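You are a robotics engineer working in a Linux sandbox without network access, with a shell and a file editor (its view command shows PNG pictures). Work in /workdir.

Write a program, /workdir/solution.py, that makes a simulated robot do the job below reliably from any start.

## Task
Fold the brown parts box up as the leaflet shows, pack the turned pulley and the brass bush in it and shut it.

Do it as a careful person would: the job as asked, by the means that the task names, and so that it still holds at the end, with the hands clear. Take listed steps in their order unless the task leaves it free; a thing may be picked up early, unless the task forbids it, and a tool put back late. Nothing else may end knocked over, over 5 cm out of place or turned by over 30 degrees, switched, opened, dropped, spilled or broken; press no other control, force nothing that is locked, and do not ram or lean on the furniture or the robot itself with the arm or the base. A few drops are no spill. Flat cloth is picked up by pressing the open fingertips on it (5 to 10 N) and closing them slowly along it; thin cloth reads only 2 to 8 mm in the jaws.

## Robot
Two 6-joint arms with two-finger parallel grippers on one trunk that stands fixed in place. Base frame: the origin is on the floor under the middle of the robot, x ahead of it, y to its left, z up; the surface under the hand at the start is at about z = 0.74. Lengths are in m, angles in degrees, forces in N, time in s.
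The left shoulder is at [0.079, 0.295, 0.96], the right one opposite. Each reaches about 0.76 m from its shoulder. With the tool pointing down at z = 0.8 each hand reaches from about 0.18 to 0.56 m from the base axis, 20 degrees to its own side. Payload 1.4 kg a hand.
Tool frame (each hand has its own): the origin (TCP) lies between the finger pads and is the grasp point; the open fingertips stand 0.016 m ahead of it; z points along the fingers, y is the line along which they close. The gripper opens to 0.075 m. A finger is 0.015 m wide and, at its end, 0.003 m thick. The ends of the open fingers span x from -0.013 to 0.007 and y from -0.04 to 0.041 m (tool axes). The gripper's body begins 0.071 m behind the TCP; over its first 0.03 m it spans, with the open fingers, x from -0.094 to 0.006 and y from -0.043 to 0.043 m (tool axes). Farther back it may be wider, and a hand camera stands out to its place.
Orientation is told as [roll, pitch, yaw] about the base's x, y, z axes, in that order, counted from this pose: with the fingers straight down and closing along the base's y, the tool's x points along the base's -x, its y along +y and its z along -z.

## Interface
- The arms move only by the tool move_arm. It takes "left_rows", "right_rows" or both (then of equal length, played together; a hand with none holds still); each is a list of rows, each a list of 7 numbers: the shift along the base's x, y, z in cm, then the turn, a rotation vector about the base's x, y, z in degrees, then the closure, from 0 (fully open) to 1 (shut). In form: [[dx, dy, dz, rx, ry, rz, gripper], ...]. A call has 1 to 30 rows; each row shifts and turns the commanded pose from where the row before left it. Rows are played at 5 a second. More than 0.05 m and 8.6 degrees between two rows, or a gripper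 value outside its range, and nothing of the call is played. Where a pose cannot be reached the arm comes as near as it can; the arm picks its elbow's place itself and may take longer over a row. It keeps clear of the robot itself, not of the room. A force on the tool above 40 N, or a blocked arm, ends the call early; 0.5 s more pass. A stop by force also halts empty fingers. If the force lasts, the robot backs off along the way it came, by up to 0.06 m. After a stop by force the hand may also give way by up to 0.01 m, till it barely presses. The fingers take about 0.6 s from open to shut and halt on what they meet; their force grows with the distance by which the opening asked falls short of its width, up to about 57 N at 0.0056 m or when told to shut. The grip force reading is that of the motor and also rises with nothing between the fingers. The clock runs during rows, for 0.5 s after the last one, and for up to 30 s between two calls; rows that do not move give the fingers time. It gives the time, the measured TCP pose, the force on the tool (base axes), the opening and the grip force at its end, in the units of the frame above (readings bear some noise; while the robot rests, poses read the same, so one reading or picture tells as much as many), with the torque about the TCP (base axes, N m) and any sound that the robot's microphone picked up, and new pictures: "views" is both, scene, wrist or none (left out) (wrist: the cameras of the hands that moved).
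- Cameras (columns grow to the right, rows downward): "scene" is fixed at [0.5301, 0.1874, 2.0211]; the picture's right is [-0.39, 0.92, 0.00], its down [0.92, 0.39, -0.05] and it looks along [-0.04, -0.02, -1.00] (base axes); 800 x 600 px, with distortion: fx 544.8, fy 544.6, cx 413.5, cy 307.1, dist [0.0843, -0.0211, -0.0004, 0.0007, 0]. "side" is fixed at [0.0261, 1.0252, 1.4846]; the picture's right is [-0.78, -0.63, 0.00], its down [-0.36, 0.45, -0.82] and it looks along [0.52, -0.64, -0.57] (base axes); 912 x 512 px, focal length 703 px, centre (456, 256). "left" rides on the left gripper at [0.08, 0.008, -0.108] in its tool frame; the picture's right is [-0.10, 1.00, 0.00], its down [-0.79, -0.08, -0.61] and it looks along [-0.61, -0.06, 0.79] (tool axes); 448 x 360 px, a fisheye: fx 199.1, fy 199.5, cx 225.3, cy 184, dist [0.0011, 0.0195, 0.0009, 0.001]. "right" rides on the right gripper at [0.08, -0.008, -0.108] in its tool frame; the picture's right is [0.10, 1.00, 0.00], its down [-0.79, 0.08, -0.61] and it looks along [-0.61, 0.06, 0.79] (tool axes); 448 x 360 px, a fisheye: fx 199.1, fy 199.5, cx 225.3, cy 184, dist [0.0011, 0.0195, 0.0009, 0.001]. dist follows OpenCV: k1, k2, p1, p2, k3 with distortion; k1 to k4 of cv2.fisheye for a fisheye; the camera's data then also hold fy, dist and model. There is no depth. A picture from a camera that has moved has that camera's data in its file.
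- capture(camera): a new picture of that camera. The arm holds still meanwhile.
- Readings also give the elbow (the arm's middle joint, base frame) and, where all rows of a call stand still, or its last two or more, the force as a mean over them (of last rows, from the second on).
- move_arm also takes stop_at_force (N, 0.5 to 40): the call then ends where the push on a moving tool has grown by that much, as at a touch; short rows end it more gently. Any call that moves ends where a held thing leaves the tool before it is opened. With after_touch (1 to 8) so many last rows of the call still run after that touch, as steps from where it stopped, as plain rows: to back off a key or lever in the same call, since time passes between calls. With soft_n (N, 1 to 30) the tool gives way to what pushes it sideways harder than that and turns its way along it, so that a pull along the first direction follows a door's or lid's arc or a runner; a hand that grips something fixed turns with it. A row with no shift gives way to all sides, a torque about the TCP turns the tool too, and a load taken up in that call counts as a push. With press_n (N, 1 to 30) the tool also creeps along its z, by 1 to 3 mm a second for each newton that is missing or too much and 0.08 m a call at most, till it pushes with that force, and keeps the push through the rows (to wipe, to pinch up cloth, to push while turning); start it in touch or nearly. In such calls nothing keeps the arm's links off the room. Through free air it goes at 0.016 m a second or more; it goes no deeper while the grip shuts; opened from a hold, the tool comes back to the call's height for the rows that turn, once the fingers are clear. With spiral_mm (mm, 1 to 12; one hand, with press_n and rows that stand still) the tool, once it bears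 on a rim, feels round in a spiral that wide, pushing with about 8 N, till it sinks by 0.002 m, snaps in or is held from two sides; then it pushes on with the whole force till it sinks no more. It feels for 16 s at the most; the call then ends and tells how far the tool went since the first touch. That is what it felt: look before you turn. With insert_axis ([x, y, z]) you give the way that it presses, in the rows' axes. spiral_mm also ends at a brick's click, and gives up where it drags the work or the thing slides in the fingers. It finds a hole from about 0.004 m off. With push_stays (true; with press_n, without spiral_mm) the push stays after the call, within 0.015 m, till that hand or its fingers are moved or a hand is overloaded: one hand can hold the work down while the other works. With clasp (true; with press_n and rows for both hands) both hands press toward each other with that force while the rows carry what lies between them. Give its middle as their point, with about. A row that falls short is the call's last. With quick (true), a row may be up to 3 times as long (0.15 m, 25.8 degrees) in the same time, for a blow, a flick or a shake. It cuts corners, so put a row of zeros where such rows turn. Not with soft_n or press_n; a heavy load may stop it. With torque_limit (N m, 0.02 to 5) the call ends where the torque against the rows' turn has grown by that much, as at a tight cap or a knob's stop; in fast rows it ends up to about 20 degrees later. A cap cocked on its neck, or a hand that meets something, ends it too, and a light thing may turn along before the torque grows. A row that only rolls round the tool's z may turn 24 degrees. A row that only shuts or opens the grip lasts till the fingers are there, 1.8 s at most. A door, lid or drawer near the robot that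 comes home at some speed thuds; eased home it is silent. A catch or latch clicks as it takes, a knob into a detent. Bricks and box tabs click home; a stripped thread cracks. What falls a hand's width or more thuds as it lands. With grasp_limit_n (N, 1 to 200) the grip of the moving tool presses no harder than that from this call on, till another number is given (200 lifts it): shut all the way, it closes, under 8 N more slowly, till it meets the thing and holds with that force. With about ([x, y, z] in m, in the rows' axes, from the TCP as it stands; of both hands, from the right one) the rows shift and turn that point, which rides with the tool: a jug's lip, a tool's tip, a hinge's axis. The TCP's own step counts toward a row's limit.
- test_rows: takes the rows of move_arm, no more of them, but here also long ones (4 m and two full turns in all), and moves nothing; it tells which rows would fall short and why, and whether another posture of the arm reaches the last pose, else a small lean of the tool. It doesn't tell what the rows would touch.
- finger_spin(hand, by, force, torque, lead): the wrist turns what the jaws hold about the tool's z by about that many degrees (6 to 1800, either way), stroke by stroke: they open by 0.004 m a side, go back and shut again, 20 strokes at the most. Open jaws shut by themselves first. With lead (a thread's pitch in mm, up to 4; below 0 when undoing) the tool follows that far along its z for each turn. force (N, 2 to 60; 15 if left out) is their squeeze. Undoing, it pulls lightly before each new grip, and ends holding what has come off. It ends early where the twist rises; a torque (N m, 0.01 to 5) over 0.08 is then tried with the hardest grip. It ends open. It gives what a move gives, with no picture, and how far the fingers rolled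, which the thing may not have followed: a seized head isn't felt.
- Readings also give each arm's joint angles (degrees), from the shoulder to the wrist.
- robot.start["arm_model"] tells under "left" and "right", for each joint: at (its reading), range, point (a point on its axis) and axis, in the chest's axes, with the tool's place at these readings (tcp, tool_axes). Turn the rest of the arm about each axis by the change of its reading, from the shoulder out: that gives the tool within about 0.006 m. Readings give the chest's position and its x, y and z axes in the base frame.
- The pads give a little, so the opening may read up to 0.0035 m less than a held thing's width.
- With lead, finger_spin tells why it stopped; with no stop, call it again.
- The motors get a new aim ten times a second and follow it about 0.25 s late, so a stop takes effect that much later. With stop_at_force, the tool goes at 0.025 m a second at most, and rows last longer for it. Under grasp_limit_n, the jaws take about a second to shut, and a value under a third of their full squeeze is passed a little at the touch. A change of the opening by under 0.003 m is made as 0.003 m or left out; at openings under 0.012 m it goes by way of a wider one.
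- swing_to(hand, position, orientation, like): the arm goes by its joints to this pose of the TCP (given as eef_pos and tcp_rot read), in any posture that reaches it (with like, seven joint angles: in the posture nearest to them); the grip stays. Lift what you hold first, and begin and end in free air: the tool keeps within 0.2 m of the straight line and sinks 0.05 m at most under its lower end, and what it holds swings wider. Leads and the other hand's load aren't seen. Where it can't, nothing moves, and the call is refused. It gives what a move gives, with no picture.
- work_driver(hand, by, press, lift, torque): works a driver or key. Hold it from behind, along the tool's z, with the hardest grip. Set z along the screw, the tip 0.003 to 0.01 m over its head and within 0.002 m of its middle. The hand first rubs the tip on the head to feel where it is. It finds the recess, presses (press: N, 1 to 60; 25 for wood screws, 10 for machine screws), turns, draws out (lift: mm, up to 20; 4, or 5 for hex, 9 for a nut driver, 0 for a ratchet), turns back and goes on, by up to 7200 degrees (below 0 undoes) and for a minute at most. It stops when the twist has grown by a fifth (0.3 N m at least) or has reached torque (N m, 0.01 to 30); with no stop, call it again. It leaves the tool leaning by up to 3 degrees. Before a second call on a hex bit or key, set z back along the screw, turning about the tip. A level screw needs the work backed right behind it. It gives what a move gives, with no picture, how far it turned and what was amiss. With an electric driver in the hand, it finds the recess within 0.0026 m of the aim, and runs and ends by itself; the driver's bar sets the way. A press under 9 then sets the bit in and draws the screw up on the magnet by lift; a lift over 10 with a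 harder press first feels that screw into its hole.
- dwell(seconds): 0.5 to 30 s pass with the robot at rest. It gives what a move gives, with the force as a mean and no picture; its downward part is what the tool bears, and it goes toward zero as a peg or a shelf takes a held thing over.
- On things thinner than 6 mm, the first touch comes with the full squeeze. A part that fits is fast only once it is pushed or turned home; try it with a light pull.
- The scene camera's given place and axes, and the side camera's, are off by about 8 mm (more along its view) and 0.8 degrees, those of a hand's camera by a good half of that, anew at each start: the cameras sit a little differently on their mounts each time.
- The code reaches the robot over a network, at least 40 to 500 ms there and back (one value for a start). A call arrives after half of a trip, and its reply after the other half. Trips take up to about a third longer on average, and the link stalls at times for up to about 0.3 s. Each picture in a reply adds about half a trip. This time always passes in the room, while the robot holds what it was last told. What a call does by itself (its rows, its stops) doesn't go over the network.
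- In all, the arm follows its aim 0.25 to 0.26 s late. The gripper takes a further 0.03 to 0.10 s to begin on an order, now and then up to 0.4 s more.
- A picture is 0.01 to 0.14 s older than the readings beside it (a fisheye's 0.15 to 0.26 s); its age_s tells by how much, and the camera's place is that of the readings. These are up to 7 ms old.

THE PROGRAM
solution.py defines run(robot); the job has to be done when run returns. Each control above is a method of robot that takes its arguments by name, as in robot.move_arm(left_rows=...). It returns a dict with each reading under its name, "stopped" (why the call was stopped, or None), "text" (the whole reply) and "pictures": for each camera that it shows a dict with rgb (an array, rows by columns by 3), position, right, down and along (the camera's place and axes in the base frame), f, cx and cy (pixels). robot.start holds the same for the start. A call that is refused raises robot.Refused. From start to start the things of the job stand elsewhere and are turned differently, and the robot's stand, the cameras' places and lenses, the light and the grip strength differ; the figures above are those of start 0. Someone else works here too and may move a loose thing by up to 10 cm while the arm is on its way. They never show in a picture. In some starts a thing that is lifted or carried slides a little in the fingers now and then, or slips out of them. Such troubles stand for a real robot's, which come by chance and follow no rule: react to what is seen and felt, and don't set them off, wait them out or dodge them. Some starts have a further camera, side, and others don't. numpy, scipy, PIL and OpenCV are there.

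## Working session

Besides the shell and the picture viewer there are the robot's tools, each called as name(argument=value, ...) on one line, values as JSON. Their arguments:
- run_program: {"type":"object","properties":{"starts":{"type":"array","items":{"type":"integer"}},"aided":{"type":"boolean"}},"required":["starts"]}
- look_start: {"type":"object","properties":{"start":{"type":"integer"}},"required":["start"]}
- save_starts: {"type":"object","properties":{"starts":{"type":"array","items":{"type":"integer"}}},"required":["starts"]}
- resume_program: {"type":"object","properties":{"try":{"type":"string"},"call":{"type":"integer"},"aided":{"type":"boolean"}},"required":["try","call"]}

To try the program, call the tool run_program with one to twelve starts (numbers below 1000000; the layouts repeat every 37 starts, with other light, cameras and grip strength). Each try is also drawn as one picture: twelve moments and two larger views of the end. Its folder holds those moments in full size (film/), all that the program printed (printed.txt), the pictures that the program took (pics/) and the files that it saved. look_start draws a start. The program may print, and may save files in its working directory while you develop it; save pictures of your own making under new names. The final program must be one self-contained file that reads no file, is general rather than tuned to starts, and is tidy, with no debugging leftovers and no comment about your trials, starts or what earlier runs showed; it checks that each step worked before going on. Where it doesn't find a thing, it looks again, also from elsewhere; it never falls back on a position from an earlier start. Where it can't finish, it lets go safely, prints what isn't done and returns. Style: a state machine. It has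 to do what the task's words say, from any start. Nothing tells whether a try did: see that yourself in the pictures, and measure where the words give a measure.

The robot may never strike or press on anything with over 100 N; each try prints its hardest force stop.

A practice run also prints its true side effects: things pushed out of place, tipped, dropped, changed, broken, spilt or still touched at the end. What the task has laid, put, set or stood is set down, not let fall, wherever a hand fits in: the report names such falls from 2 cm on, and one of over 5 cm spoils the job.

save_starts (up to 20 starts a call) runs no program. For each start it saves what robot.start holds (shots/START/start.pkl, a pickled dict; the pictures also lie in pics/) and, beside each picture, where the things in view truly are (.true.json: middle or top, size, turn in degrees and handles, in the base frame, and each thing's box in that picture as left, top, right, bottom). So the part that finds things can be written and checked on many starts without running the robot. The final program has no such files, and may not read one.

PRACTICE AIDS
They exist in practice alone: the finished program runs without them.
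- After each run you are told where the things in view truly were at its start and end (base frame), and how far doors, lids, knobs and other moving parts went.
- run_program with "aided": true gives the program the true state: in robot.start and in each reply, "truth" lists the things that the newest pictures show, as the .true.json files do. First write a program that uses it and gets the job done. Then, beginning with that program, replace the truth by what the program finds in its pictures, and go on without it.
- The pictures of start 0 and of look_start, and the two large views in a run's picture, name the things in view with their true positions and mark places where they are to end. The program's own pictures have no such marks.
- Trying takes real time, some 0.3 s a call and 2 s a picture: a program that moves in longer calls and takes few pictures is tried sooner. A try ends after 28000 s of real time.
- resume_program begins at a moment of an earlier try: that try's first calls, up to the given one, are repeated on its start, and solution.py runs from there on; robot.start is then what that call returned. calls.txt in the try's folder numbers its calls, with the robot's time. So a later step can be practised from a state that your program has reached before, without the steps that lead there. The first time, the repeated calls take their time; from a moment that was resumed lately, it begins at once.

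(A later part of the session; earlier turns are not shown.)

```bash
cd /workdir && cat src/g_plan.py src/h_hands.py
```

```text
# ---------------------------------------------------------------- where to work

Station = namedtuple('Station', 'usual moments card')
WALLED = {name: 90 for name in NAMES if name.endswith(('side', 'ear'))}
ROLLED = {'front wall': 90, 'wall top': 82, 'inner wall': 98}


def stations():
    """For each stage: the box's usual place, the hands' most awkward poses there and the room the card takes."""
    def both(worker, holder, poses):
        return [{worker: pose, other(worker): holder} for pose in poses]

    def folding(folds):
        return [moment for hand, fold in folds.items() for moment in both(hand, fold.holder, fold.key_poses())]

    def swept(angles):
        return np.vstack(placed(grid([0], [0], [-60, -40, -20, 0]), card_points(angles, 40)))

    grips = {-1: ((1, -20), (1, 0), (1, 70), (-1, 35), (-1, 140)), 1: ((1, -20), (1, 25), (1, 148))}
    ears = [moment for sx, sy in product((-1, 1), repeat=2) for moment in both(
        SIDE_NAME[sx], ear_holder(sx, sy), [ear_pinch(sx, sy, angle, sx * flip) for flip, angle in grips[sy]])]
    front = (both('right', INNER_WALL.holder, [INNER_WALL.beyond(15, 0), *FRONT_WALL.key_poses()[1:]])
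             + both('right', ROLL_HOLDER, [ROLL[0], ROLL[7], astride(9, 0)]))
    lid = (folding({'left': FLAP}) + both('left', TOP_HOLDER, [flap_pinch(55, 55, 0), lid_push(20, 0), lid_push(88, 40)])
           + both('right', BACKSTOP, [Tuck(55, 116).both(), Tuck(90, 90).rear_only(0, 40, NO_FORCE)])
           + [{'right': part_slot(part, PACKING_TILT)} for part in PARTS])
    return {'sides': Station(vec(385, 0, -90), folding(SIDES), card_points({}, 40)),
            'ears': Station(vec(385, 0, -90), ears, card_points({'left side': 90, 'right side': 90}, 40)),
            'front': Station(vec(360, -60, 0), front, swept(WALLED)),
            'wings': Station(vec(285, 0, -90), folding(WINGS), card_points({**WALLED, **ROLLED}, 40)),
            'lid': Station(vec(355, -65, 0), lid, swept({**WALLED, **ROLLED}))}


STATIONS = stations()


def compose(places, offsets):
    """Places after moves that are given in the box frame."""
    return places + dot(about_z(places[..., 2]), offsets[..., None, :])


def push_choices():
    """Pushes of one fingertip on the flat blank's edge: the fingertip's way, and the blank's moves along it."""
    def covered(out, along):
        return on_blank(BLANK, RIM + out * RIM_OUT + along * cross(Z, RIM_OUT)) >= 0

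    free = covered(-4, 11) & covered(-4, -11) & (norm(RIM_OUT) > 0)
    for out, along in product((6, 16, 30), (-12, 0, 12)):
        free &= ~covered(out, along)
    ways, moves, gyration = [], [], 135
    for point, out in zip(RIM[free][::3] * (1, 1, 0), RIM_OUT[free][::3]):
        for slant, length in product((-12, 0, 12), (35, 70, 120, 170)):
            direction, lever = about_z(slant) @ -out, point - BLANK_MIDDLE
            rate = cross(lever, direction)[2] / gyration ** 2 + 1e-6
            pivot = BLANK_MIDDLE + cross(Z, direction) / rate
            turns = np.degrees(np.linspace(0, length, 5) * np.sign(rate) / norm(point - pivot))
            moves.append(pivot - about_z(turns) @ pivot + turns[:, None] * Z)
            ways.append([point + 20 * out, *placed(moves[-1], [point + 4 * out])[:, 0]])
    return np.array(ways), np.array(moves), RIM[free][::5]


class Planner:
    """Chooses places for the box and the parts, and ways to get them there."""

    OFFSETS = grid(span(140, 20), span(180, 20), span(50, 10))
    WAYS, MOVES, EDGE = push_choices()
    STANCES = [(hand, tilt, spin) for tilt in (0, 18, 35) for spin in (0, 65, -65) for hand in HANDS]

    def __init__(self, rig, room):
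        self.rig, self.room = rig, room
        self.places = {}
        for name, station in STATIONS.items():
            places = station.usual + self.OFFSETS
            self.places[name] = places[np.argmin(self.shortfall(name, places) + .04 * distance(self.OFFSETS, 0))]
        self.stances = np.zeros(room.SHAPE, int)
        for bit, (hand, tilt, spin) in enumerate(self.STANCES):
            self.stances |= (self.reach(hand, room.cells, tilt, spin) > 12).reshape(room.SHAPE) << bit

    def reach(self, hand, points, tilt, spin=0):
        """The margin of a hand that faces away from its shoulder with its tip at these points."""
        R = about_z(azimuth(self.rig.arms[hand], points)) @ rotation(-Y * tilt) @ pointing(spin)
        return self.rig.margin(hand, points - R @ TIP, R)[0]

    def margin(self, hand, pose, places):
        R = about_z(places[:, 2]) @ pose.turn
        return self.rig.margin(hand, placed(places, [pose.at])[:, 0] - R @ pose.point, R)

    def shortfall(self, name, places):
        """By how many mm a stage's work lacks room at each of these places."""
        station, reach, apart = STATIONS[name], np.inf, np.inf
        for moment in station.moments:
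            margins, balls = zip(*(self.margin(hand, pose, places) for hand, pose in moment.items()))
            reach = np.minimum(reach, np.min(margins, 0))
            apart = np.minimum(apart, gap_between(*balls)) if len(balls) == 2 else apart
        touched = [pose.at for moment in station.moments for pose in moment.values() if pose.at[2] < 8]
        footing = self.room.on_table(placed(places, touched + [vec(-30, 30), vec(30, 30)])).min(1)
        card = placed(places, station.card)
        trunk = (card[..., 0] - np.where(card[..., 2] > 15, TRUNK_FRONT, 90)).min(1)
        lacks = 12 - reach, 12 - apart, 25 - footing, 20 - self.room.from_leaflet(card).min(1), 15 - trunk
        return sum(np.maximum(lack, 0) for lack in lacks)

    def suits(self, name, place):
        here, there = self.shortfall(name, np.array([place, self.places[name]]))
        return here < there + 8 and distance(place, self.places[name]) < 35

    def push(self, place, goal, parts):
        """The first of a row of pushes that takes the flat blank to a goal: stance, fingertip's way, next place."""
        def leeway(places):
            edge = placed(places, self.EDGE)
            room = [self.room.from_leaflet(edge) - 25, edge[..., 0] - 100, *(norm(edge - at) - 50 for at in parts)]
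            return np.minimum(np.min(room, (0, -1)), self.room.on_table(placed(places, [BLANK_MIDDLE]))[..., 0] - 90)

        beam, firsts, best = place[None], None, (np.inf, None)
        least = min(0, leeway(place) - 3)
        for depth in range(7):
            tips = placed(beam, self.WAYS.reshape(-1, 3)).reshape(len(beam), *self.WAYS.shape)
            stances = np.bitwise_and.reduce(self.room.lookup(self.stances, tips), -1)
            good = (stances > 0) & (self.room.on_table(tips).min(-1) > 15)
            for at in parts:
                good &= norm(tips - at).min(-1) > 55
            origin, choice = np.nonzero(good)
            places = compose(beam[origin, None], self.MOVES[choice][:, [2, 4]])
            cost = distance(places[:, 1], goal) + np.where(leeway(places).min(1) < least, np.inf, 0)
            order = np.argsort(cost)[:np.isfinite(cost).sum()]
            if not len(order):
                break
            keep = order[np.sort(np.unique(np.rint(places[order, 1] / (30, 30, 10)), True, axis=0)[1])[:25]]
            if firsts is None:
                openers = [(stances[0, k], tips[0, k], after) for k, after in zip(choice, places[:, 1])]
            beam, firsts = places[keep, 1], keep if firsts is None else firsts[origin[keep]]
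            best = min(best, (cost[keep[0]] + 20 * depth, firsts[0]), key=lambda entry: entry[0])
            if cost[keep[0]] < 20:
                break
        if best[1] is None:
            raise Setback('there is no way to push the blank')
        bits, way, after = openers[best[1]]
        return self.STANCES[int(bits & -bits).bit_length() - 1], way, after

    def carry(self, place, goal):
        """The grip on a side wall that takes the box farthest toward a goal, and the places on the way."""
        places = way_between(place, goal, int(distance(place, goal) / 12) + 2)
        best = None
        for hand, sx, flip in product(HANDS, (-1, 1), (1, -1)):
            margin = self.margin(hand, wall_pinch(sx, flip), places)[0]
            count = np.cumprod(margin > 3).sum()
            if count > 1 and (best is None or (count, margin[:count].min()) > best[0]):
                best = (count, margin[:count].min()), (hand, sx, flip, places[:count])
        if best is None:
            raise Setback('no hand reaches a side of the box')
        return best[1]

    def work_area(self, place):
        """Points that the card or a fingertip will pass."""
        points = []
        for name, station in STATIONS.items():
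            points += [*placed(way_between(place, self.places[name], 5), station.card),
                       placed(self.places[name], [pose.at for moment in station.moments for pose in moment.values()])]
            place = self.places[name]
        return cKDTree(np.vstack(points) * (1, 1, 0))

    def spot(self, area, origin, tilt, others):
        """A place on the table where a part is out of the way."""
        cells = self.room.cells[(self.room.on_table(self.room.cells) > 40) & (self.room.cells[:, 0] > 210)]
        good = (self.reach('right', cells, tilt) > 12) & (self.reach('right', cells, PACKING_TILT) > 12)
        for at in others:
            good &= norm(cells - at) > 95
        cells = cells[good]
        if not len(cells):
            raise Setback('there is no room for the parts')
        return cells[np.argmax(np.minimum(area.query(cells)[0], 100) + np.minimum(self.room.on_table(cells), 70) / 2
                               - .04 * norm(cells - origin))]


# ---------------------------------------------------------------- looking and handling

class Hands:
    """What the robot can do at the box and with the parts."""

    def __init__(self, robot):
        self.room = Room()
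        self.rig = Rig(robot, self.room)
        self.arms = self.rig.arms
        self.box = Tracker(self.arms)
        self.planner = None
        self.parts = {}

    def go(self, hand, *poses, **options):
        self.rig.move(hand, [in_world(self.box.place, pose) for pose in poses], **options)

    def in_box(self, at):
        return (at - vec(*self.box.place[:2])) @ about_z(self.box.place[2])

    def tip(self, hand, point=TIP):
        return self.in_box(self.arms[hand].measured(point).at)

    def view(self, hand):
        return View(self.rig.picture(hand), self.arms[hand])

    def fly(self, hand, pose, rest=0):
        self.mind_the_box()
        self.rig.fly(hand, pose, rest)

    def park(self, *hands):
        self.mind_the_box()
        for hand in hands:
            self.rig.park(hand)

    def mind_the_box(self):
        if self.box.place is not None:
            self.rig.clutter = np.vstack([self.box.points(), *(at + 20 * Z for at in self.parts.values())])

    def viewpoint(self, hand, at, tilts=(0, 15, 30), spin=0, lean=0):
        """The pose nearest to a world point that the hand can take."""
        arm = self.arms[hand]
        for at in np.linspace(at, vec(arm.root[0] + 220, arm.root[1] * .8, at[2]), 12):
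            for tilt in tilts:
                pose = outward(arm, at, tilt, spin, lean, 0)
                if self.rig.margin_of(hand, pose) > 15:
                    return pose
        raise Setback(f'the {hand} hand has no room to look')

    def look(self, hand, guesses=({},), at=vec(0, 30, 150)):
        """Finds the box from above a point of it, else from other places, else anywhere on the table."""
        views = []
        for shift in (0, 0, 0), (-60, 0, 50), (0, 0, 110):
            target = placed(self.box.place, [at])[0] + shift
            self.fly(hand, self.viewpoint(hand, np.maximum(target, (0, -np.inf, self.box.points()[:, 2].max() + 50))), 3)
            views.append(self.view(hand))
            if self.box.locate(views[-1], guesses):
                return
        last = self.box.place
        for self.box.place in self.box.search(views + [View(self.rig.picture('scene'))]):
            if any(self.box.locate(view, guesses) for view in views):
                return
        self.box.place = last
        raise Setback('the box does not show as expected')

    def approach(self, hand, pose, height=100):
        """Goes above a pose at the box and makes sure from there that the box is still in its place."""
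        before = self.box.place
        self.fly(hand, in_world(before, raised(pose, height)), 3)
        if not self.box.locate(self.view(hand)):
            self.look(hand)
            self.fly(hand, in_world(before, raised(pose, height)))
        if distance(self.box.place, before) > 25:
            raise Setback('the box has been moved')

    def hold(self, hand, pose, force=-18 * Z, height=100):
        self.approach(hand, pose, height)
        self.go(hand, raised(pose, 10, step=20), pose._replace(step=5), pose._replace(force=force), rest=1)
        if norm(self.tip(hand) - pose.at) > 12:
            raise Setback(f'the {hand} hand has no hold on the box')

    def withdraw(self, hand, length=70):
        """Takes the force off and draws the fingers back the way they point."""
        pose = self.arms[hand].aimed()
        self.rig.move(hand, [pose, pose._replace(at=pose.at - length * pose.turn[:, 2], step=15)])

    def let_go(self, hand):
        self.withdraw(hand)
        self.park(hand)

    # -------- moving the box

    def push_blank(self, goal):
        (hand, tilt, spin), way, after = self.planner.push(self.box.place, goal, list(self.parts.values()))
        poses = [outward(self.arms[hand], at, tilt, spin, opening=0)._replace(force=-2.5 * Z, step=10) for at in way]
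        before = self.box.place
        self.park(other(hand))
        self.fly(hand, raised(poses[0], 110), 3)
        if self.box.locate(self.view(hand), calibrate=True) and distance(self.box.place, before) > 12:
            return
        self.rig.move(hand, [raised(poses[0], 12, step=20), raised(poses[0], 0, step=5), *poses], rest=1)
        back = poses[-1]._replace(at=way[-1] + 8 * (way[-2] - way[-1]) / norm(way[-2] - way[-1]))
        self.rig.move(hand, [raised(back, 0), raised(back, 60, step=20)])
        self.box.place, self.box.anchor = after, None
        self.look(hand)

    def carry_box(self, goal):
        hand, sx, flip, places = self.planner.carry(self.box.place, goal)
        self.park(other(hand))
        self.approach(hand, wall_pinch(sx, flip, 40), 80)
        self.go(hand, wall_pinch(sx, flip, 40))
        self.pinch_card(hand, wall_pinch(sx, flip))
        self.rig.move(hand, [in_world(place, wall_pinch(sx, flip, lift=1)) for place in places[1:]], rest=2)
        self.box.place = places[-1]
        self.go(hand, wall_pinch(sx, flip, 25))
        self.go(hand, wall_pinch(sx, flip, 25, 60))
        self.look(hand)

    def pinch_card(self, hand, pose):
        self.go(hand, pose, rest=3)
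        if not 1 < self.arms[hand].opening < 4.5:
            raise Setback(f'the {hand} hand has missed the card')

    def bring_to(self, station):
        """Pushes the flat blank, or carries the box by a side, to where both hands can do a stage's work."""
        for _ in range(14):
            if self.planner.suits(station, self.box.place):
                return
            walled = all(self.box.angles.get(fold.name, 0) > 70 for fold in SIDES.values())
            (self.carry_box if walled else self.push_blank)(self.planner.places[station])
        raise Setback('the box does not get to its place')

    # -------- folding

    def poke(self, hand, fold, top=28, grow=0):
        """Lifts a flat panel by its cut edge till the crease keeps it a little off the table."""
        self.go(hand, fold.beyond(10, 12, step=20), fold.beyond(5, 0), fold.beyond(5, 0, force=-3 * Z),
                fold.beyond(0, 0, force=-3 * Z - 2 * fold.out), fold.beyond(0, 0, force=-4 * Z - 9 * fold.out))
        lead = reached = 0
        for goal in top / 2, top * .8, top, top:
            poses = [fold.poke(angle, np.interp(angle, [10, 30], [9, 6.5]), min(1.5, angle / 15) + lead, grow)
                     for angle in np.linspace(reached, goal, int((goal - reached) / 4) + 2)[1:]]
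            self.go(hand, *poses, rest=1)
            at = self.tip(hand, poses[-1].point)
            radius, angle = fold.polar(at)
            if radius < fold.length - 15:
                self.go(hand, fold.pose(at + 2 * Z, fold.POKE_LEAN), fold.beyond(25, at[2] + 2, step=12))
                return False
            lead, reached = lead + .08 * (goal - angle), goal
        self.rig.wait(4)
        self.go(hand, fold.poke(top, 3, 0, grow), fold.poke(.75 * top, 2, 0, grow), fold.poke(.5 * top, 1, 0, grow),
                fold.beyond(25, .7 * fold.length * sin(top), step=12))
        return True

    def fold_over(self, hand, fold):
        """Folds a panel from where it is far enough over to spring back to its place, and looks at the result."""
        start = self.box.angles.get(fold.name, 0)
        self.park(hand)
        self.hold(other(hand), fold.holder)
        if start < 25:
            self.approach(hand, fold.beyond(10, 0))
            self.poke(hand, fold)
            self.go(hand, fold.beyond(9, 7, fold.lean, step=10), fold.beyond(7, 0, fold.lean, -3 * Z), rest=1)
            start, error = 9, Z * np.clip(self.tip(hand, fold.push(0).point)[2] - .3, -3, 3)
            entry = [fold.beyond(6, 1, fold.lean), fold.push(start, load=0)]
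        else:
            entry, error = [fold.push(start, load=0, gap=15)], 0
            self.approach(hand, entry[0], 60)
        angles = np.r_[np.arange(start, 40, 6), np.arange(max(start, 40), fold.end, 8), fold.end]
        self.go(hand, *(pose._replace(at=pose.at + error) for pose in entry + [fold.push(angle, start) for angle in angles]),
                rest=1)
        self.rig.wait(8)
        self.go(hand, *(fold.push(angle, load=0) for angle in np.linspace(fold.end, .6 * fold.end - 14, 6)))
        self.box.angles[fold.name] = springs_back_to(fold.end)
        self.withdraw(hand, 60)
        self.let_go(other(hand))
        self.look(hand, between({fold.name: (0, 112)}), fold.hinge - 80 * fold.out + 150 * Z)
        return self.box.angles[fold.name]

    def turn_ear(self, sx, sy):
        """Pinches an ear and turns it past its place, with a new grip if the wrist's range ends."""
        hand, name = SIDE_NAME[sx], f'{SIDE_NAME[sx]} {END_NAME[sy]} ear'
        top, end = 148 if sy > 0 else 140, 0
        self.park(hand)
        self.hold(other(hand), ear_holder(sx, sy))
        while end < top - 5:
            start = self.box.angles.get(name, 0)
            angles = np.linspace(start, top, int((top - start) / 4) + 2)
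            counts = {flip: np.cumprod([self.rig.margin_of(hand, in_world(self.box.place, ear_pinch(sx, sy, angle, flip))) > -4
                                        for angle in angles]).sum() for flip in (1, -1)}
            flip = max(counts, key=counts.get)
            end = angles[max(counts[flip] - 1, 0)]
            rest = springs_back_to(end)
            if rest < start + 10:
                raise Setback(f'the {hand} hand cannot turn the {name}')
            self.approach(hand, ear_pinch(sx, sy, start, flip, 45), 75)
            self.go(hand, ear_pinch(sx, sy, start, flip, 45))
            self.pinch_card(hand, ear_pinch(sx, sy, start, flip))
            self.go(hand, *(ear_pinch(sx, sy, angle, flip) for angle in np.linspace(start, end, int((end - start) / 7) + 2)),
                    rest=1)
            self.rig.wait(8)
            self.go(hand, *(ear_pinch(sx, sy, angle, flip) for angle in np.linspace(end, rest, int((end - rest) / 7) + 2)),
                    ear_pinch(sx, sy, rest, flip, side=92))
            self.go(hand, ear_pinch(sx, sy, rest, flip, 25, side=90))
            self.go(hand, ear_pinch(sx, sy, rest, flip, 25, 55, side=90))
            self.box.angles[name] = rest
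        self.let_go(other(hand))

    # -------- the parts

    def spot_part(self, view, part, middle, reach):
        """The part's place if it shows clearly in this view."""
        def allowed(points):
            return (self.room.on_table(points) > 5) & (self.room.from_leaflet(points) > 30)

        at, clarity = find_part(view, part, middle, reach, allowed=allowed)
        return at if clarity > part.clarity else None

    def find(self, part):
        """Looks for a part where it was last seen, then over the table's right half and the box."""
        spots = [self.parts[part.name]] if part.name in self.parts else []
        self.park('left')
        for at in spots + [vec(350, -250), vec(520, -200), vec(400, 0), vec(280, -100)]:
            self.fly('right', self.viewpoint('right', at + Z * max(150, self.box.points()[:, 2].max() + 40)), 3)
            found = self.spot_part(self.view('right'), part, at, 170)
            if found is not None:
                self.parts[part.name] = found
                return found
        self.parts.pop(part.name, None)
        raise Setback(f'the {part.name} is nowhere to be seen')

    def grip_for(self, part, tilts):
        """The pose with the least tilt in which the open fingers come down clear of other things."""
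        at = self.parts[part.name]
        others = np.vstack([self.box.points(), *(place for name, place in self.parts.items() if name != part.name)])
        for tilt in tilts:
            poses = [Pose(at + 4 * Z, pointing(azimuth(self.arms['right'], at) + spin, tilt=tilt), FULL_OPENING, step=8)
                     for spin in (0, 25, -25, 50, -50, 80, -80)]
            poses = [pose for pose in poses if min(self.rig.margin_of('right', raised(pose, z)) for z in (0, 60)) > 5]
            if poses:
                return tilt, max(poses, key=lambda pose: min(45, *(
                    norm(others - pose.at - y * pose.turn[:, 1]).min() for y in (-42, 42))))
        raise Setback(f'the {part.name} is out of reach')

    def pick(self, part, tilts):
        self.find(part)
        for _ in range(4):
            tilt, pose = self.grip_for(part, tilts)
            self.fly('right', raised(pose, 60), 3)
            found = self.spot_part(self.view('right'), part, pose.at, 130)
            if found is not None and norm(found - self.parts[part.name]) < 9:
                break
            self.find(part)
        else:
            raise Setback(f'the {part.name} does not stay in its place')
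        self.rig.move('right', [raised(pose, 25, step=20), pose], rest=1)
        self.rig.move('right', [pose._replace(opening=0)], rest=4)
        if abs(self.arms['right'].opening - part.width) > 5 and abs(self.arms['right'].opening - part.flange) > 3:
            raise Setback(f'the fingers have missed the {part.name}')
        self.rig.carrying = True
        del self.parts[part.name]
        return tilt, pose._replace(opening=0)

    def set_down(self, part, start, end, height):
        """Carries the held part from one world pose to another at a height, and lets it go there."""
        arm = self.arms['right']
        self.rig.move('right', [raised(start, height, step=15)])
        self.rig.move('right', [raised(end, height + start.at[2] - end.at[2], step=25)], rest=1)
        if arm.opening < part.width - 8:
            raise Dropped(f'the {part.name} has slipped out of the fingers')
        self.rig.move('right', [raised(end, 15, step=12), end._replace(force=-1.5 * Z, step=4)], rest=1)
        self.rig.carrying = False
        opening = arm.opening + 12
        self.rig.move('right', [end._replace(opening=opening)], rest=2)
        self.rig.move('right', [raised(end, height, opening=opening, step=15)])
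        self.parts[part.name] = end.at * (1, 1, 0)
```

```bash
cd /workdir && cat src/j_job.py; cat w/cfg.py; cat w/dbg.py
```

```text
# ---------------------------------------------------------------- the job

class Job(Hands):
    """A state machine: each state does one step, checks it and names the next state. After a setback the hands
    back off and the state begins again from what is seen."""

    TRIES = 5
    GOALS = {'survey': 'the box is not folded, the parts are not packed and the box is not shut',
             'pack': 'the parts are not both packed and the box is not shut',
             'shut': 'the box is not shut'}
    CALIBRATION = ((0, 0, 130, 0, 0, 0), (-40, 40, 90, -15, 50, 15), (-40, -40, 70, 20, 70, -15), (30, 0, 60, 25, -20, 25),
                   (0, 50, 60, -10, -70, -25), (-60, -40, 60, 15, -50, 0), (0, 0, 60, 30, 0, -25))

    def __init__(self, robot):
        super().__init__(robot)
        self.views = [View(robot.start['pictures'][hand], self.arms[hand]) for hand in HANDS]
        self.setbacks, self.undone = Counter(), self.GOALS['survey']
        self.seated, self.packed = False, set()

    def run(self, state='survey'):
        while state != 'done':
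            self.undone = self.GOALS.get(state, self.undone)
            try:
                state = self.enter(state)
            except (Setback, self.rig.robot.Refused) as setback:
                print(f'{state}: {setback}')
                self.setbacks[state] += 1
                self.back_off()
                if self.setbacks[state] >= self.TRIES:
                    print(f'Stopped at the step "{state}": {self.undone}.')
                    return
        print('The box is folded, packed and shut.')

    def enter(self, state):
        return getattr(self, state)()

    def back_off(self):
        """Lets go of everything and takes the hands out of the way."""
        for hand, arm in self.arms.items():
            try:
                pose = arm.measured()
                if self.rig.carrying and hand == 'right' and arm.opening > 20:
                    self.rig.move(hand, [raised(pose, 4 - pose.at[2], opening=0, step=5)], stop_at_force=8)
            except Setback:
                pass
        self.rig.carrying = False
        for hand, arm in self.arms.items():
            try:
                pose = arm.measured()
                opening = pose.opening + 14 if arm.aim.opening < pose.opening - .8 else pose.opening
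                self.rig.move(hand, [pose._replace(opening=min(opening, FULL_OPENING))], rest=3, grasp_limit_n=200)
                if pose.at[2] < 160:
                    self.withdraw(hand)
            except Setback:
                pass
        for hand in HANDS:
            try:
                self.park(hand)
            except Setback:
                pass

    # -------- getting ready

    def survey(self):
        """Looks at the table from high up and finds the flat blank."""
        def lookout(arm, heading, radius):
            return outward(arm, vec(*arm.root[:2], 290) + about_z(heading)[:, 0] * radius, 16, opening=0)

        for hand, arm in self.arms.items():
            self.rig.move(hand, [lookout(arm, azimuth(arm, arm.aimed().at), 260)])
        for heading, radius in (20, 200), (-35, 220):
            for side, (hand, arm) in zip((1, -1), self.arms.items()):
                self.rig.fly(hand, lookout(arm, side * heading, radius), 3)
                self.views.append(self.view(hand))
        for self.box.place in self.box.search(self.views + [View(self.rig.picture('scene'))]):
            if sum(self.box.locate(view.refresh(), calibrate=True) for view in self.views[::-1]) >= 2:
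                self.room.draw([view.refresh() for view in self.views], self.box.place)
                return 'calibrate'
        self.box.place = None
        raise Setback('the flat blank is nowhere to be seen')

    def study_blank(self, rounds):
        """Looks at the flat blank in many postures, from which the arms' errors follow."""
        for hand in HANDS:
            side = 1 if hand == 'left' else -1
            self.park(other(hand))
            for x, y, z, tilt, spin, lean in rounds:
                at = vec(*self.box.place[:2]) + (x, side * (y + 30), z)
                self.fly(hand, self.viewpoint(hand, at, (tilt, tilt + 12), side * spin, side * lean), 3)
                self.views.append(self.view(hand))
                self.box.locate(self.views[-1], calibrate=True)
            if self.box.lessons[hand] < 3:
                raise Setback(f'the {hand} camera does not see the blank well')

    def calibrate(self):
        self.study_blank(self.CALIBRATION[:4])
        self.room.draw([view.refresh() for view in self.views], self.box.place)
        self.planner = Planner(self.rig, self.room)
        return 'clear'

    def clear(self):
        """Finds the parts and sets them down where the folding won't sweep them away."""
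        for part in PARTS:
            seen = (self.spot_part(view, part, vec(400, -120), 280) for view in self.views[::-1] if view.arm.hand == 'right')
            if part.name not in self.parts and (at := next((at for at in seen if at is not None), None)) is not None:
                self.parts[part.name] = at
        area = self.planner.work_area(self.box.place)
        for part in PARTS:
            at = self.parts[part.name] if part.name in self.parts else self.find(part)
            if area.query(at)[0] < 60 or self.planner.reach('right', at, PACKING_TILT) < 10:
                tilt, start = self.pick(part, (5, 15, 25, 35))
                spot = self.planner.spot(area, start.at, tilt, self.parts.values())
                self.set_down(part, start, outward(self.arms['right'], spot + 4 * Z, tilt, opening=0), 30)
        return 'place'

    def place(self):
        self.park('right')
        self.look('left')
        self.bring_to('sides')
        self.study_blank(self.CALIBRATION[1:])
        return 'sides'

    # -------- the leaflet's steps

    def sides(self):
        for hand, fold in SIDES.items():
            if self.box.angles.get(fold.name, 0) < 83:
                self.bring_to('sides')
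                if self.fold_over(hand, fold) < 83:
                    raise Setback(f'the {fold.name} does not stand')
                self.box.angles.update({f'{hand} {end} ear': -20 for end in END_NAME.values()})
        return 'ears'

    def ears(self):
        for sx, sy in product((1, -1), (-1, 1)):
            name = f'{SIDE_NAME[sx]} {END_NAME[sy]} ear'
            if self.box.angles[name] < 70:
                self.bring_to('ears')
                self.turn_ear(sx, sy)
        return 'front_wall'

    def front_angles(self):
        """The angles of the front wall, and of the inner wall against it."""
        wall, top, inner = (self.box.angles.get(name, 0) for name in ROLLED)
        return wall, top + inner

    def look_at_front(self):
        guesses = [dict(zip(ROLLED, (wall, min(bend, 45), max(bend - 45, 0))))
                   for wall in range(0, 90, 10) for bend in range(0, 130, 15)]
        self.look('right', guesses + [ROLLED], vec(-70, -110, 150))
        return self.front_angles()

    def front_wall(self):
        """Lifts the front wall and the inner wall off the table, so that the jaws get round them."""
        self.bring_to('front')
        self.park('right')
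        self.hold('left', INNER_WALL.holder)
        if self.front_angles()[1] < 25:
            self.approach('right', INNER_WALL.beyond(10, 0))
            self.poke('right', INNER_WALL, INNER_WALL.end, 4)
            self.box.angles['wall top'] = 41
            if self.look_at_front()[1] < 25:
                raise Setback('the inner wall is still flat')
        wall = self.front_angles()[0]
        if wall < 35:
            fold = FRONT_WALL
            self.fly('right', in_world(self.box.place, fold.beyond(65, 100, fold.lean)))
            self.go('right', fold.beyond(65, 12, fold.lean, step=20), rest=1)
            if wall < 10:
                self.go('right', *CURL, rest=1)
                self.rig.wait(5)
            self.go('right', fold.beyond(25, 15, fold.lean, step=10), fold.beyond(15, 2, fold.lean), rest=1)
            self.go('right', fold.beyond(0, 2, fold.lean),
                    *(fold.push(angle, 14) for angle in np.linspace(14, fold.end, 10)), rest=1)
            self.rig.wait(8)
            self.go('right', fold.push(70, 14, 0), fold.push(55, 14, 0), fold.push(45, 14, 0, 15), fold.beyond(30, 45, fold.lean))
            self.box.angles['front wall'] = springs_back_to(86)
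            if self.look_at_front()[0] < 35:
                raise Setback('the front wall does not stay up')
        self.withdraw('left')
        return 'roll'

    def roll(self):
        """Rolls the inner wall over the ears and presses its tabs into their slots."""
        self.bring_to('front')
        self.hold('left', ROLL_HOLDER)
        if self.box.angles['front wall'] < 80:
            entry = roll(35, 20, 30, 55, load=0)
            self.fly('right', in_world(self.box.place, entry._replace(at=entry.at + (0, -20, 70))))
            self.go('right', entry._replace(step=15), rest=1)
            for pose in ROLL:
                self.go('right', pose)
            self.go('right', astride(28, 28, 3), astride(20, 33, 2), astride(9, 36), rest=1)
            for opening in 30, 26, 22, 18, 14, 8, 0:
                self.go('right', astride(9, opening), rest=3)
            self.rig.wait(3)
            self.box.angles.update(ROLLED)
            self.go('right', astride(9, 24), rest=2)
        else:
            self.approach('right', astride(22, 24), 80)
        self.rig.heard = ''
        self.go('right', astride(22, 24), rest=1)
        self.go('right', astride(22, 0), rest=5, grasp_limit_n=10)
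        for height, force in (22, 5), (20, 10), (18, 14), (16, 18), (14, 22):
            self.go('right', astride(height, 0, force=-force * Z), rest=2)
            if self.rig.heard.count('click') >= 2 or self.tip('right')[2] < 11:
                break
        height = self.tip('right')[2]
        self.go('right', astride(height, 0), rest=1)
        self.go('right', astride(height, 24), rest=2, grasp_limit_n=200)
        self.go('right', astride(90, 24)._replace(step=15))
        self.seated = self.seated or 'click' in self.rig.heard
        self.let_go('left')
        if self.look_at_front()[0] < 80 or not self.seated:
            raise Setback('the tabs have not clicked home')
        self.box.angles.update(ROLLED)
        return 'wings'

    def wings(self):
        """The lid's wings and flap are creased while the lid still lies on the table, which backs them."""
        for hand, fold in WINGS.items():
            if self.box.angles.get(fold.name, 0) < 86:
                self.bring_to('wings')
                if self.fold_over(hand, fold) < 86:
                    raise Setback(f'the {fold.name} does not stand')
        return 'flap'

    def flap(self):
        self.bring_to('lid')
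        if self.fold_over('left', FLAP) < 40:
            raise Setback('the flap does not stand')
        return 'back_wall'

    def look_at_lid(self):
        self.look('left', between({'back wall': (0, 96), 'lid': (0, 96)}, 8), vec(-120, 80, 200))
        return self.box.angles['back wall'], self.box.angles['lid']

    def hold_wall_top(self):
        self.park('left')
        self.hold('right', TOP_HOLDER, vec(0, 2, -12), 60)

    def raise_back_wall(self):
        """Pushes the lid from behind till the back wall stands."""
        wall, lid = self.box.angles['back wall'], max(0, self.box.angles.get('lid', 0))
        self.fly('left', in_world(self.box.place, raised(lid_push(wall, lid, gap=35), 70)))
        self.go('left', lid_push(wall, lid, gap=20),
                *(lid_push(angle, lid, .7) for angle in np.linspace(wall, WALL_UP, int(abs(WALL_UP - wall) / 10) + 2)), rest=1)
        return lid

    def back_wall(self):
        self.bring_to('lid')
        self.hold_wall_top()
        if self.box.angles.get('back wall', 0) < 12:
            flap = self.box.angles['flap']
            self.approach('left', flap_pinch(0, flap, 30, 50), 50)
            self.go('left', flap_pinch(0, flap, 30, 50), flap_pinch(0, flap, 30))
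            self.pinch_card('left', flap_pinch(0, flap, 0))
            self.go('left', *(flap_pinch(angle, flap, 0) for angle in np.linspace(0, 55, 6)), rest=1)
            self.rig.wait(6)
            self.go('left', *(flap_pinch(angle, flap, 0) for angle in np.linspace(55, 26, 4)))
            self.go('left', flap_pinch(26, flap, 30))
            self.go('left', flap_pinch(26, flap, 30, 50))
            self.box.angles['back wall'] = 20
        lid = self.raise_back_wall()
        self.rig.wait(6)
        self.go('left', *(lid_push(angle, lid) for angle in (80, 70, 60, 50)), lid_push(45, lid, gap=25))
        self.box.angles['back wall'] = springs_back_to(WALL_UP)
        self.let_go('right')
        if self.look_at_lid()[0] < 35:
            raise Setback('the back wall does not stay up')
        return 'pack'

    def inside(self, at):
        return bool(np.all(abs(self.in_box(at)[:2]) < (75, 45)))

    def pack(self):
        for part in PARTS:
            if part.name not in self.packed:
                self.bring_to('lid')
                self.park('left')
                self.look('right')
                if not self.inside(self.find(part)):
                    tilt, start = self.pick(part, (PACKING_TILT, 5, 22))
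                    self.set_down(part, start, in_world(self.box.place, part_slot(part, tilt)), 80)
                    if not self.inside(self.find(part)):
                        raise Setback(f'the {part.name} is not in the box')
                self.packed.add(part.name)
                del self.parts[part.name]
        return 'shut'

    def shut(self):
        """The left hand brings the lid over and then backs the box; the right one tucks the flap in."""
        self.park('right')
        self.look_at_lid()
        self.bring_to('lid')
        self.hold_wall_top()
        lid = self.raise_back_wall()
        self.go('left', *(lid_push(WALL_UP, angle, 1.5) for angle in np.linspace(lid, max(lid, 40), 5)), rest=1)
        self.go('right', TOP_HOLDER, *(TOP_HOLDER._replace(at=vec(0, y, z)) for y, z in ((-62, 66), (-160, 70))))
        self.go('left', *(lid_push(90, angle, 1.5) for angle in (48, 55, 60)), rest=1)
        flap = self.box.angles['flap']
        self.go('right', jaws(vec(0, -140, 130), 38, 58, step=25), Tuck(55, flap).front_only(38, 58, 20),
                Tuck(55, flap).front_only(38, 58), Tuck(55, max(68, flap + 8)).front_only(38, 58), rest=1)
        self.go('left', lid_push(90, 60, gap=20), lid_push(90, 60)._replace(at=vec(0, 100, 125)),
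                BACKSTOP._replace(at=vec(0, 100, 70)), BACKSTOP._replace(at=vec(0, 85, 6), step=20),
                raised(BACKSTOP, 3, step=8), BACKSTOP._replace(step=5), BACKSTOP._replace(force=-15 * Z), rest=1)
        self.tuck()
        self.go('left', BACKSTOP._replace(at=vec(0, 66, 2)), BACKSTOP._replace(at=vec(0, 130, 60)))
        self.rig.wait(8)
        self.withdraw('right')
        self.box.angles.update({'back wall': 89, 'lid': 91, 'flap': 88})
        self.park('right')
        return 'check'

    def tuck(self):
        correction = np.zeros(3)
        bending = [Tuck(lid, flap).front_only(lean, opening) for lid, flap, lean, opening in (
            (54, 72, 36, 58), (53, 80, 32, 54), (52, 90, 28, 50), (52, 100, 25, 46), (53, 110, 24, 42))]
        lowering = [[Tuck(*angles).both() for angles in stage]
                    for stage in ([(55, 116)], [(59, 116), (63, 116)], [(66, 115), (70, 112)])]
        entering = [[Tuck(72, 108).both()]] + [[Tuck(lid, 90).rear_only(lean, opening, vec(0, *force))] for lid, lean, opening, force in (
            (73, 28, 41, (2, -2)), (75, 22, 43, (1, -3)), (77, 16, 46, (0, -3)), (79, 10, 48, (0, -3)))]
        for number, stage in enumerate([bending, *lowering, *entering]):
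            self.go('right', *(pose._replace(at=pose.at + correction) for pose in stage), rest=1)
            lag = stage[-1].at - self.tip('right')
            if number <= len(lowering):
                correction += np.clip(lag * (0, .5, .5), -3, 3)
        if lag[2] < -6:
            raise Setback('the flap has not gone in')
        self.go('right', *(Tuck(lid, 90).rear_only(lean, opening, -force * Z) for lid, lean, opening, force in (
            (84, 4, 43, 3), (90, 0, 42, 4), (90, 0, 42, 7))), rest=2)

    def check(self):
        if sum(self.look_at_lid()) < 172:
            self.setbacks['shut'] += 1
            if self.setbacks['shut'] < self.TRIES:
                return 'shut'
            raise Setback('the lid does not stay shut')
        self.park(*HANDS)
        return 'done'


def run(robot):
    Job(robot).run()
TRACE='carry_box poke fold_over turn_ear find pick set_down back_off raise_back_wall tuck'.split()
PEEK='poke turn_ear'.split()
GO=('front_wall','roll')
PEEKGO=GO

CAM='side'
MAXSET=0
RESUME='/workdir/runs/065_start10/s_266.pkl'
SPLIT=lambda state,hand,fn: fn=='front_wall'
"""dev harness: logs, truth comparison, checkpoints"""
import sys,os,pickle,time,shutil,json,traceback,functools
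import numpy as np, cv2
import prog
from prog import *
CFG={}
exec(open('/workdir/w/cfg.py').read(),CFG)
OUT=None; STATE=dict(calls=0,time=0.,truth={},depth=0,job=None,nview=0)
SHORT={'left side':'ls','right side':'rs','left front ear':'lfe','right front ear':'rfe','left back ear':'lbe','right back ear':'rbe','front wall':'fw','wall top':'wt','inner wall':'iw','back wall':'bw','lid':'l','flap':'fl','left wing':'lw','right wing':'rw'}
TRUE={'flap':'lid flap','left wing':'left lid wing','right wing':'right lid wing'}
def log(*a):
    OUT.write('%4d %6.1f '%(STATE['calls'],STATE['time'])+' '*STATE['depth']+' '.join(fmt(x) for x in a)+'\n'); OUT.flush()
def fmt(x):
    if isinstance(x,np.ndarray): return '['+' '.join('%.1f'%v for v in x.ravel()[:9])+']'
    if isinstance(x,(float,np.floating)): return '%.1f'%x
    if isinstance(x,Fold): return x.name
    if isinstance(x,Part): return x.name
    if isinstance(x,Pose): return fmt(x.at)
    if isinstance(x,dict): return ' '.join('%s%.0f'%(SHORT.get(k,k),v) for k,v in x.items() if abs(v)>1.5)
    if isinstance(x,list) and len(x)>3: return '[..%d]'%len(x)
    if isinstance(x,(tuple,list)): return '('+','.join(fmt(v) for v in x)+')'
    return str(x)
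def true_place(T):
    b=T.get('brown parts box')
    if not b: return None
    c=np.array(b['centre'][:2]); y=np.radians(b['yaw'])
    P=[T['brown parts box '+n]['centre'][:2] for n in ('lid','inner wall','back wall','wall top','front wall','lid flap') if 'brown parts box '+n in T]+[c]
    P=np.array(P); yaw=b['yaw']
    if len(P)>2:
        u,s,v=np.linalg.svd(P-P.mean(0)); Y_=v[0]
        if Y_@np.array([-np.sin(y),np.cos(y)])<0: Y_=-Y_
        y2=np.degrees(np.arctan2(-Y_[0],Y_[1]))
        if abs(wrap(y2-yaw))<.7: yaw=y2
    return np.r_[c*1e3,yaw]
def true_angles(T):
    return {n:T['brown parts box '+TRUE.get(n,n)]['now'] for n in SHORT if 'brown parts box '+TRUE.get(n,n) in T}
def true_parts(T):
    return {k:np.array(T[n]['centre'])*1e3-TABLE_TOP for k,n in (('pulley','turned pulley'),('bush','brass bush')) if n in T}
class Proxy:
    def __init__(s,r): s.r=r; s.start=r.start; s.Refused=r.Refused; s.aided='truth' in r.start
    def __getattr__(s,name):
        def call(**k):
            STATE['calls']+=1
            try: rep=getattr(s.r,name)(**k)
            except s.r.Refused as e:
                log('REFUSED',name,e); raise
            STATE['time']=rep.get('time',STATE['time']); STATE['reply']=rep
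            if name=='capture' and 'truth' in rep: STATE['truth']={t['name']:t for t in rep['truth']}
            if rep.get('stopped'): log('STOPPED',rep['stopped'])
            for line in rep['text'].splitlines():
                if line.startswith('heard') or 'out of reach' in line: log('TEXT',line[:200])
            return rep
        return call
def peek(label='',cam='scene'):
    job=STATE['job']; r=job.rig.robot
    if not r.aided and cam=='scene' : return
    if cam=='side' and CFG.get('NOSIDE'): cam='scene'
    r.capture(camera=cam); T=STATE['truth']
    if T:
        now=dict(true_angles(T)); old=STATE.setdefault('shown',{}); new={k:v for k,v in now.items() if abs(v-old.get(k,0))>=1}; old.update(new)
        tp=true_place(T); tilt=T.get('brown parts box',{}).get('tilt'); moved=tp is not None and distance(tp,STATE.get('shownplace',tp+9))>1.4
        if moved: STATE['shownplace']=tp
        log('TRUE',label,tp if moved else '','tilt%d'%tilt if tilt else '',' '.join('%s%.0f'%(SHORT[k],v) for k,v in new.items()),*[k[0]+fmt(v) for k,v in true_parts(T).items() if STATE['state'] in('pack','clear')])
def traced(cls,name,after=None,quiet=False):
    f=getattr(cls,name)
    @functools.wraps(f)
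    def g(self,*a,**k):
        if not quiet: log(name,*a)
        STATE['depth']+=1
        try:
            res=f(self,*a,**k)
            if after: after(self,res,*a,**k)
            return res
        finally: STATE['depth']-=1
    setattr(cls,name,g)
def save_view(view,**extra):
    STATE['nview']+=1
    lens={k:v for k,v in view.lens.items() if k!='rgb'}
    pickle.dump(dict(lens=lens,png=cv2.imencode('.png',view.lens['rgb'][...,::-1])[1],arm=view.arm,truth=getattr(view,'truth',None),**extra),open('v%03d.pkl'%STATE['nview'],'wb'))
    return 'v%d'%STATE['nview']
def checkpoint():
    s,state=STATE['job'],STATE['state']
    robot,s.rig.robot=s.rig.robot,None; views,s.views=s.views,(s.views if state in('survey','calibrate','clear') else [])
    pickle.dump((s,state,STATE['calls']),open('s_%d.pkl'%(STATE['calls']),'wb')); s.rig.robot,s.views=robot,views
def install():
    vi=View.__init__
    def view_init(s,*a,**k): vi(s,*a,**k); s.truth=STATE['truth']
    View.__init__=view_init
    fe=prog.fit_edges
    def fit(*a,**k): STATE['fit']=fe(*a,**k); return STATE['fit']
    prog.fit_edges=fit
    lo=Tracker.locate
    def locate(s,view,guesses=({},),calibrate=False):
        before=s.place; n=save_view(view,place=s.place,angles=dict(s.angles),guesses=guesses,calibrate=calibrate,spread=s.spread.copy(),kind='box'); t=time.process_time(); les=sum(s.lessons.values())
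        ok=lo(s,view,guesses,calibrate); f=STATE['fit']; T=view.truth; tp=true_place(T) if T else None
        d=lambda a,b: vec(*(a-b)[:2],wrap(a[2]-b[2]))
        log('locate',n,view.arm.hand[0],'OK' if ok else 'FAIL','L'*(sum(s.lessons.values())-les),'m%d c%.2f'%(f.matched,f.conflict),s.place,'mv',d(s.place,before),*(('err',d(s.place,tp)) if tp is not None else ()),
            *(('|',{k:s.angles.get(k,0) for k in guesses[0]}) if guesses[0] else ()),*(('| T',{k:true_angles(T).get(k,999) for k in guesses[0]}) if T and guesses[0] else ()))
        if STATE['state'] not in('survey','calibrate','clear'): checkpoint()
        return ok
    Tracker.locate=locate
    sp=Hands.spot_part
    fp=prog.find_part
    def find_part_(*a,**k): STATE['part']=fp(*a,**k); return STATE['part']
    prog.find_part=find_part_
    def spot_part(s,view,part,*a,**k):
        at=sp(s,view,part,*a,**k); n=save_view(view,kind='part',part=part.name,args=a); tp=true_parts(view.truth or {}).get(part.name); best,cl=STATE['part'][:2]
        log('spot',n,part,'OK' if at is not None else 'none','%.2f'%cl,best[:2],*(('err',(best-tp)[:2]) if tp is not None else ()))
        return at
    Hands.spot_part=spot_part
    for name in CFG.get('TRACE',()):
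        if hasattr(Job,name): traced(Job,name,after=(lambda s,res,*a,n=name,**k: peek(n)) if name in CFG.get('PEEK',()) else None)
    if CFG.get('GO'):
        def after(s,res,hand,*poses,**k):
            if STATE.get('state') in CFG['GO']:
                p=poses[-1]; r=STATE['reply']
                log('go',hand[0],p.at,'miss',s.tip(hand,p.point)-p.at,'op',s.arms[hand].opening,'F',np.array(r[hand+'_contact_force'])@about_z(s.box.place[2]))
                if STATE.get('state') in CFG.get('PEEKGO',()): peek(cam=CFG.get('CAM','scene'))
        traced(Job,'go',after=after,quiet=True)
        go=Job.go
        def split(s,hand,*poses,**k):
            if CFG.get('SPLIT') and CFG['SPLIT'](STATE['state'],hand,sys._getframe(1).f_code.co_name):
                for p in poses[:-1]: go(s,hand,p,**{a:b for a,b in k.items() if a!='rest'})
                return go(s,hand,poses[-1],**k)
            return go(s,hand,*poses,**k)
        Job.go=split
    en=Job.enter
    def enter(s,state):
        STATE['state']=state; STATE['depth']=0
        checkpoint(); robot=s.rig.robot
        log('=====',state)
        if state==CFG.get('STOP'): peek('stop'); return 'done'
        try: return en(s,state)
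        except (Setback,robot.Refused) as e:
            tb=traceback.extract_tb(e.__traceback__)
            log('SETBACK',e,'@',' '.join('%s:%d'%(f.name,f.lineno) for f in tb if f.filename.endswith('prog.py'))); peek('setback',CFG.get('CAM','scene'))
            if sum(s.setbacks.values())>=CFG.get('MAXSET',99): return 'done'
            raise
    Job.enter=enter
    if 'patch' in CFG: CFG['patch'](sys.modules[__name__])
def run(robot):
    global OUT
    OUT=open('out.txt','w'); shutil.copy('/workdir/w/prog.py','prog_used.txt'); install(); t0=time.time()
    robot=Proxy(robot); STATE['truth']={t['name']:t for t in robot.start.get('truth',[])}; STATE['time']=robot.start.get('time',0)
    if CFG.get('RESUME'):
        job,state,STATE['calls']=pickle.load(open(CFG['RESUME'],'rb')); job.rig.robot=robot; state=CFG.get('STATE') or state
        if 'left_tcp_rot' in robot.start:
            for arm in job.arms.values(): arm.read(robot.start)
        if job.planner: job.planner=Planner(job.rig,job.room)
    else: job,state=Job(robot),'survey'
    STATE['job']=job; STATE['state']=state
    try:
        if 'script' in CFG: CFG['script'](job,sys.modules[__name__])
        else: job.run(state)
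    except Exception: log('CRASH',traceback.format_exc()); print(traceback.format_exc()[-400:])
    log('END setbacks',str(dict(job.setbacks)),'real %.0f s cpu %.0f s'%(time.time()-t0,time.process_time()))
def load_view(path):
    d=pickle.load(open(path,'rb')); d['view']=View(dict(d['lens'],rgb=cv2.imdecode(d['png'],1)[...,::-1]),d['arm']); return d
```

```bash
cd /workdir && ls runs/070_start10/s_*.pkl && w/oo 200 | sed -n '/===== roll/,$p' | cut -c1-150
```

```text
runs/070_start10/s_266.pkl
runs/070_start10/s_269.pkl
runs/070_start10/s_320.pkl
runs/070_start10/s_321.pkl
runs/070_start10/s_323.pkl
runs/070_start10/s_393.pkl
runs/070_start10/s_395.pkl
321 ===== roll
324 go l [-25.0 100.0 3.0] miss [-2.0 5.0 -2.9] op 0.0 F [0.4 1.2 19.7] > 
327 go r [10.0 -159.0 53.7] miss [-2.4 -1.7 -0.8] op 54.9 F [-0.3 -0.3 1.2] > 
329 go r [10.0 -129.8 73.3] miss [0.2 8.9 2.9] op 54.9 F [1.2 0.1 -1.7] > fw51
331 go r [10.0 -105.7 78.6] miss [0.1 8.9 1.8] op 54.9 F [0.7 -1.7 -1.9] > ls83 rs85 lfe85 rfe86 fw65 wt45
333 go r [10.0 -84.7 76.1] miss [0.1 7.3 1.5] op 54.9 F [-1.9 -1.4 1.0] > lfe86 rfe87 fw72 wt54
335 go r [10.0 -69.2 68.7] miss [-0.1 4.6 -0.0] op 54.9 F [-0.9 -1.3 2.6] > fw76 wt66 iw5
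337 go r [10.0 -57.7 59.3] miss [-0.2 2.0 -0.1] op 54.9 F [-0.7 0.3 3.1] > lfe90 rfe88 fw80 wt75 iw7
339 go r [10.0 -45.6 51.7] miss [0.1 -2.1 3.6] op 43.7 F [-2.2 -2.5 7.6] > ls85 lfe100 rfe96 fw86 wt76 iw10
341 go r [10.0 -44.6 42.4] miss [-0.0 0.7 7.8] op 43.4 F [-1.7 -1.5 5.0] > ls88 rs88 lfe105 rfe102 fw91 wt81
343 go r [10.0 -45.2 35.3] miss [0.3 0.8 11.0] op 43.1 F [-1.4 -3.0 11.0] > ls89 rs89 lfe102 rfe100 wt83 iw15
345 go r [10.0 -48.0 30.1] miss [0.6 -0.8 8.1] op 35.6 F [-2.3 -1.4 8.3] > ls91 rs91 lfe92 rfe92 wt98 iw24
347 go r [10.0 -50.8 27.6] miss [0.7 -0.4 8.3] op 26.9 F [-2.3 0.6 6.9] > lfe91 rfe91 iw40
349 go r [10.0 -53.5 26.1] miss [0.5 -1.0 7.6] op 20.4 F [-1.5 1.9 5.6] > lfe90 rfe90 iw56
351 go r [10.0 -55.8 25.2] miss [0.6 -0.2 9.1] op 17.6 F [-1.4 0.4 5.5] > fw90 iw62
353 go r [10.0 -45.5 9.0] miss [3.3 1.2 7.1] op 36.4 F [-2.0 -2.7 3.2] > fw89 wt96 iw52
355 go r [10.0 -48.5 9.0] miss [2.8 -0.7 5.4] op 30.2 F [1.8 1.3 2.2] > iw59
357 go r [10.0 -50.5 9.0] miss [2.6 -0.5 5.1] op 25.2 F [1.7 1.6 2.2] > iw64
359 go r [10.0 -52.5 9.0] miss [2.7 0.6 5.2] op 23.8 F [0.6 0.6 2.1] > wt93 iw69
361 go r [10.0 -54.5 9.0] miss [3.3 1.3 7.7] op 19.9 F [0.5 0.7 3.1] > tilt1 wt83 iw83 bw1
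363 go r [10.0 -56.5 9.0] miss [2.6 1.8 6.4] op 16.5 F [0.2 -1.4 2.4] > wt76 iw95
365 go r [10.0 -58.0 9.0] miss [2.7 0.0 5.8] op 8.7 F [1.9 1.5 0.7] > fw90 wt69 iw111 bw-0
367 go r [10.0 -58.0 9.0] miss [2.7 -0.0 5.8] op 8.7 F [2.3 1.0 0.9] > 
370 go r [10.0 -51.5 9.0] miss [3.3 0.3 3.9] op 23.8 F [-1.1 -1.8 1.7] > fw89 wt72 iw92
372 go r [10.0 -51.5 22.0] miss [3.4 1.1 -1.9] op 23.8 F [0.9 0.9 -1.7] > tilt3 bw3
374 go r [10.0 -58.0 22.0] miss [3.0 2.8 -1.8] op 14.0 F [1.3 1.7 -0.5] > tilt3 iw101
376 go r [10.0 -58.0 22.0] miss [3.2 2.0 -3.8] op 14.0 F [1.2 1.1 0.6] > tilt2 bw2
378 go r [10.0 -58.0 20.0] miss [2.7 1.1 -6.1] op 14.0 F [-0.9 1.0 10.2] > iw102 bw-0
380 go r [10.0 -58.0 18.0] miss [2.7 0.8 -4.6] op 14.0 F [-0.2 1.7 14.1] > 
382 go r [10.0 -58.0 16.0] miss [2.7 0.8 -5.8] op 14.3 F [-0.3 0.3 16.2] > 
384 go r [10.0 -58.0 10.2] miss [2.8 1.2 -0.2] op 14.0 F [-0.3 -0.2 3.6] > 
386 go r [10.0 -51.5 10.2] miss [1.1 0.3 1.2] op 24.1 F [-2.1 -0.7 0.7] > iw93
388 go r [10.0 -51.5 90.0] miss [3.4 0.6 -1.2] op 23.8 F [-0.5 -0.1 -0.4] > ls88 rs90 lfe86 rfe87 fw52 wt54 iw62
393 locate v4 r FAIL m42 c0.02 [356.2 -57.0 -1.3] mv [0.0 0.0 0.0] err [3.2 3.0 0.5] | fw90 wt82 iw98 | T fw51 wt54 iw62
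395 locate v5 r OK m85 c0.02 [356.1 -82.6 -1.4] mv [-0.1 -25.6 -0.1] err [3.1 -22.6 0.4] | fw83 wt82 iw98 | T fw51 wt54 iw62
395 SETBACK the tabs have not clicked home @ enter:1576 roll:1756 > setback 
396 END setbacks {} real 112 s cpu 11 s

10:32
```

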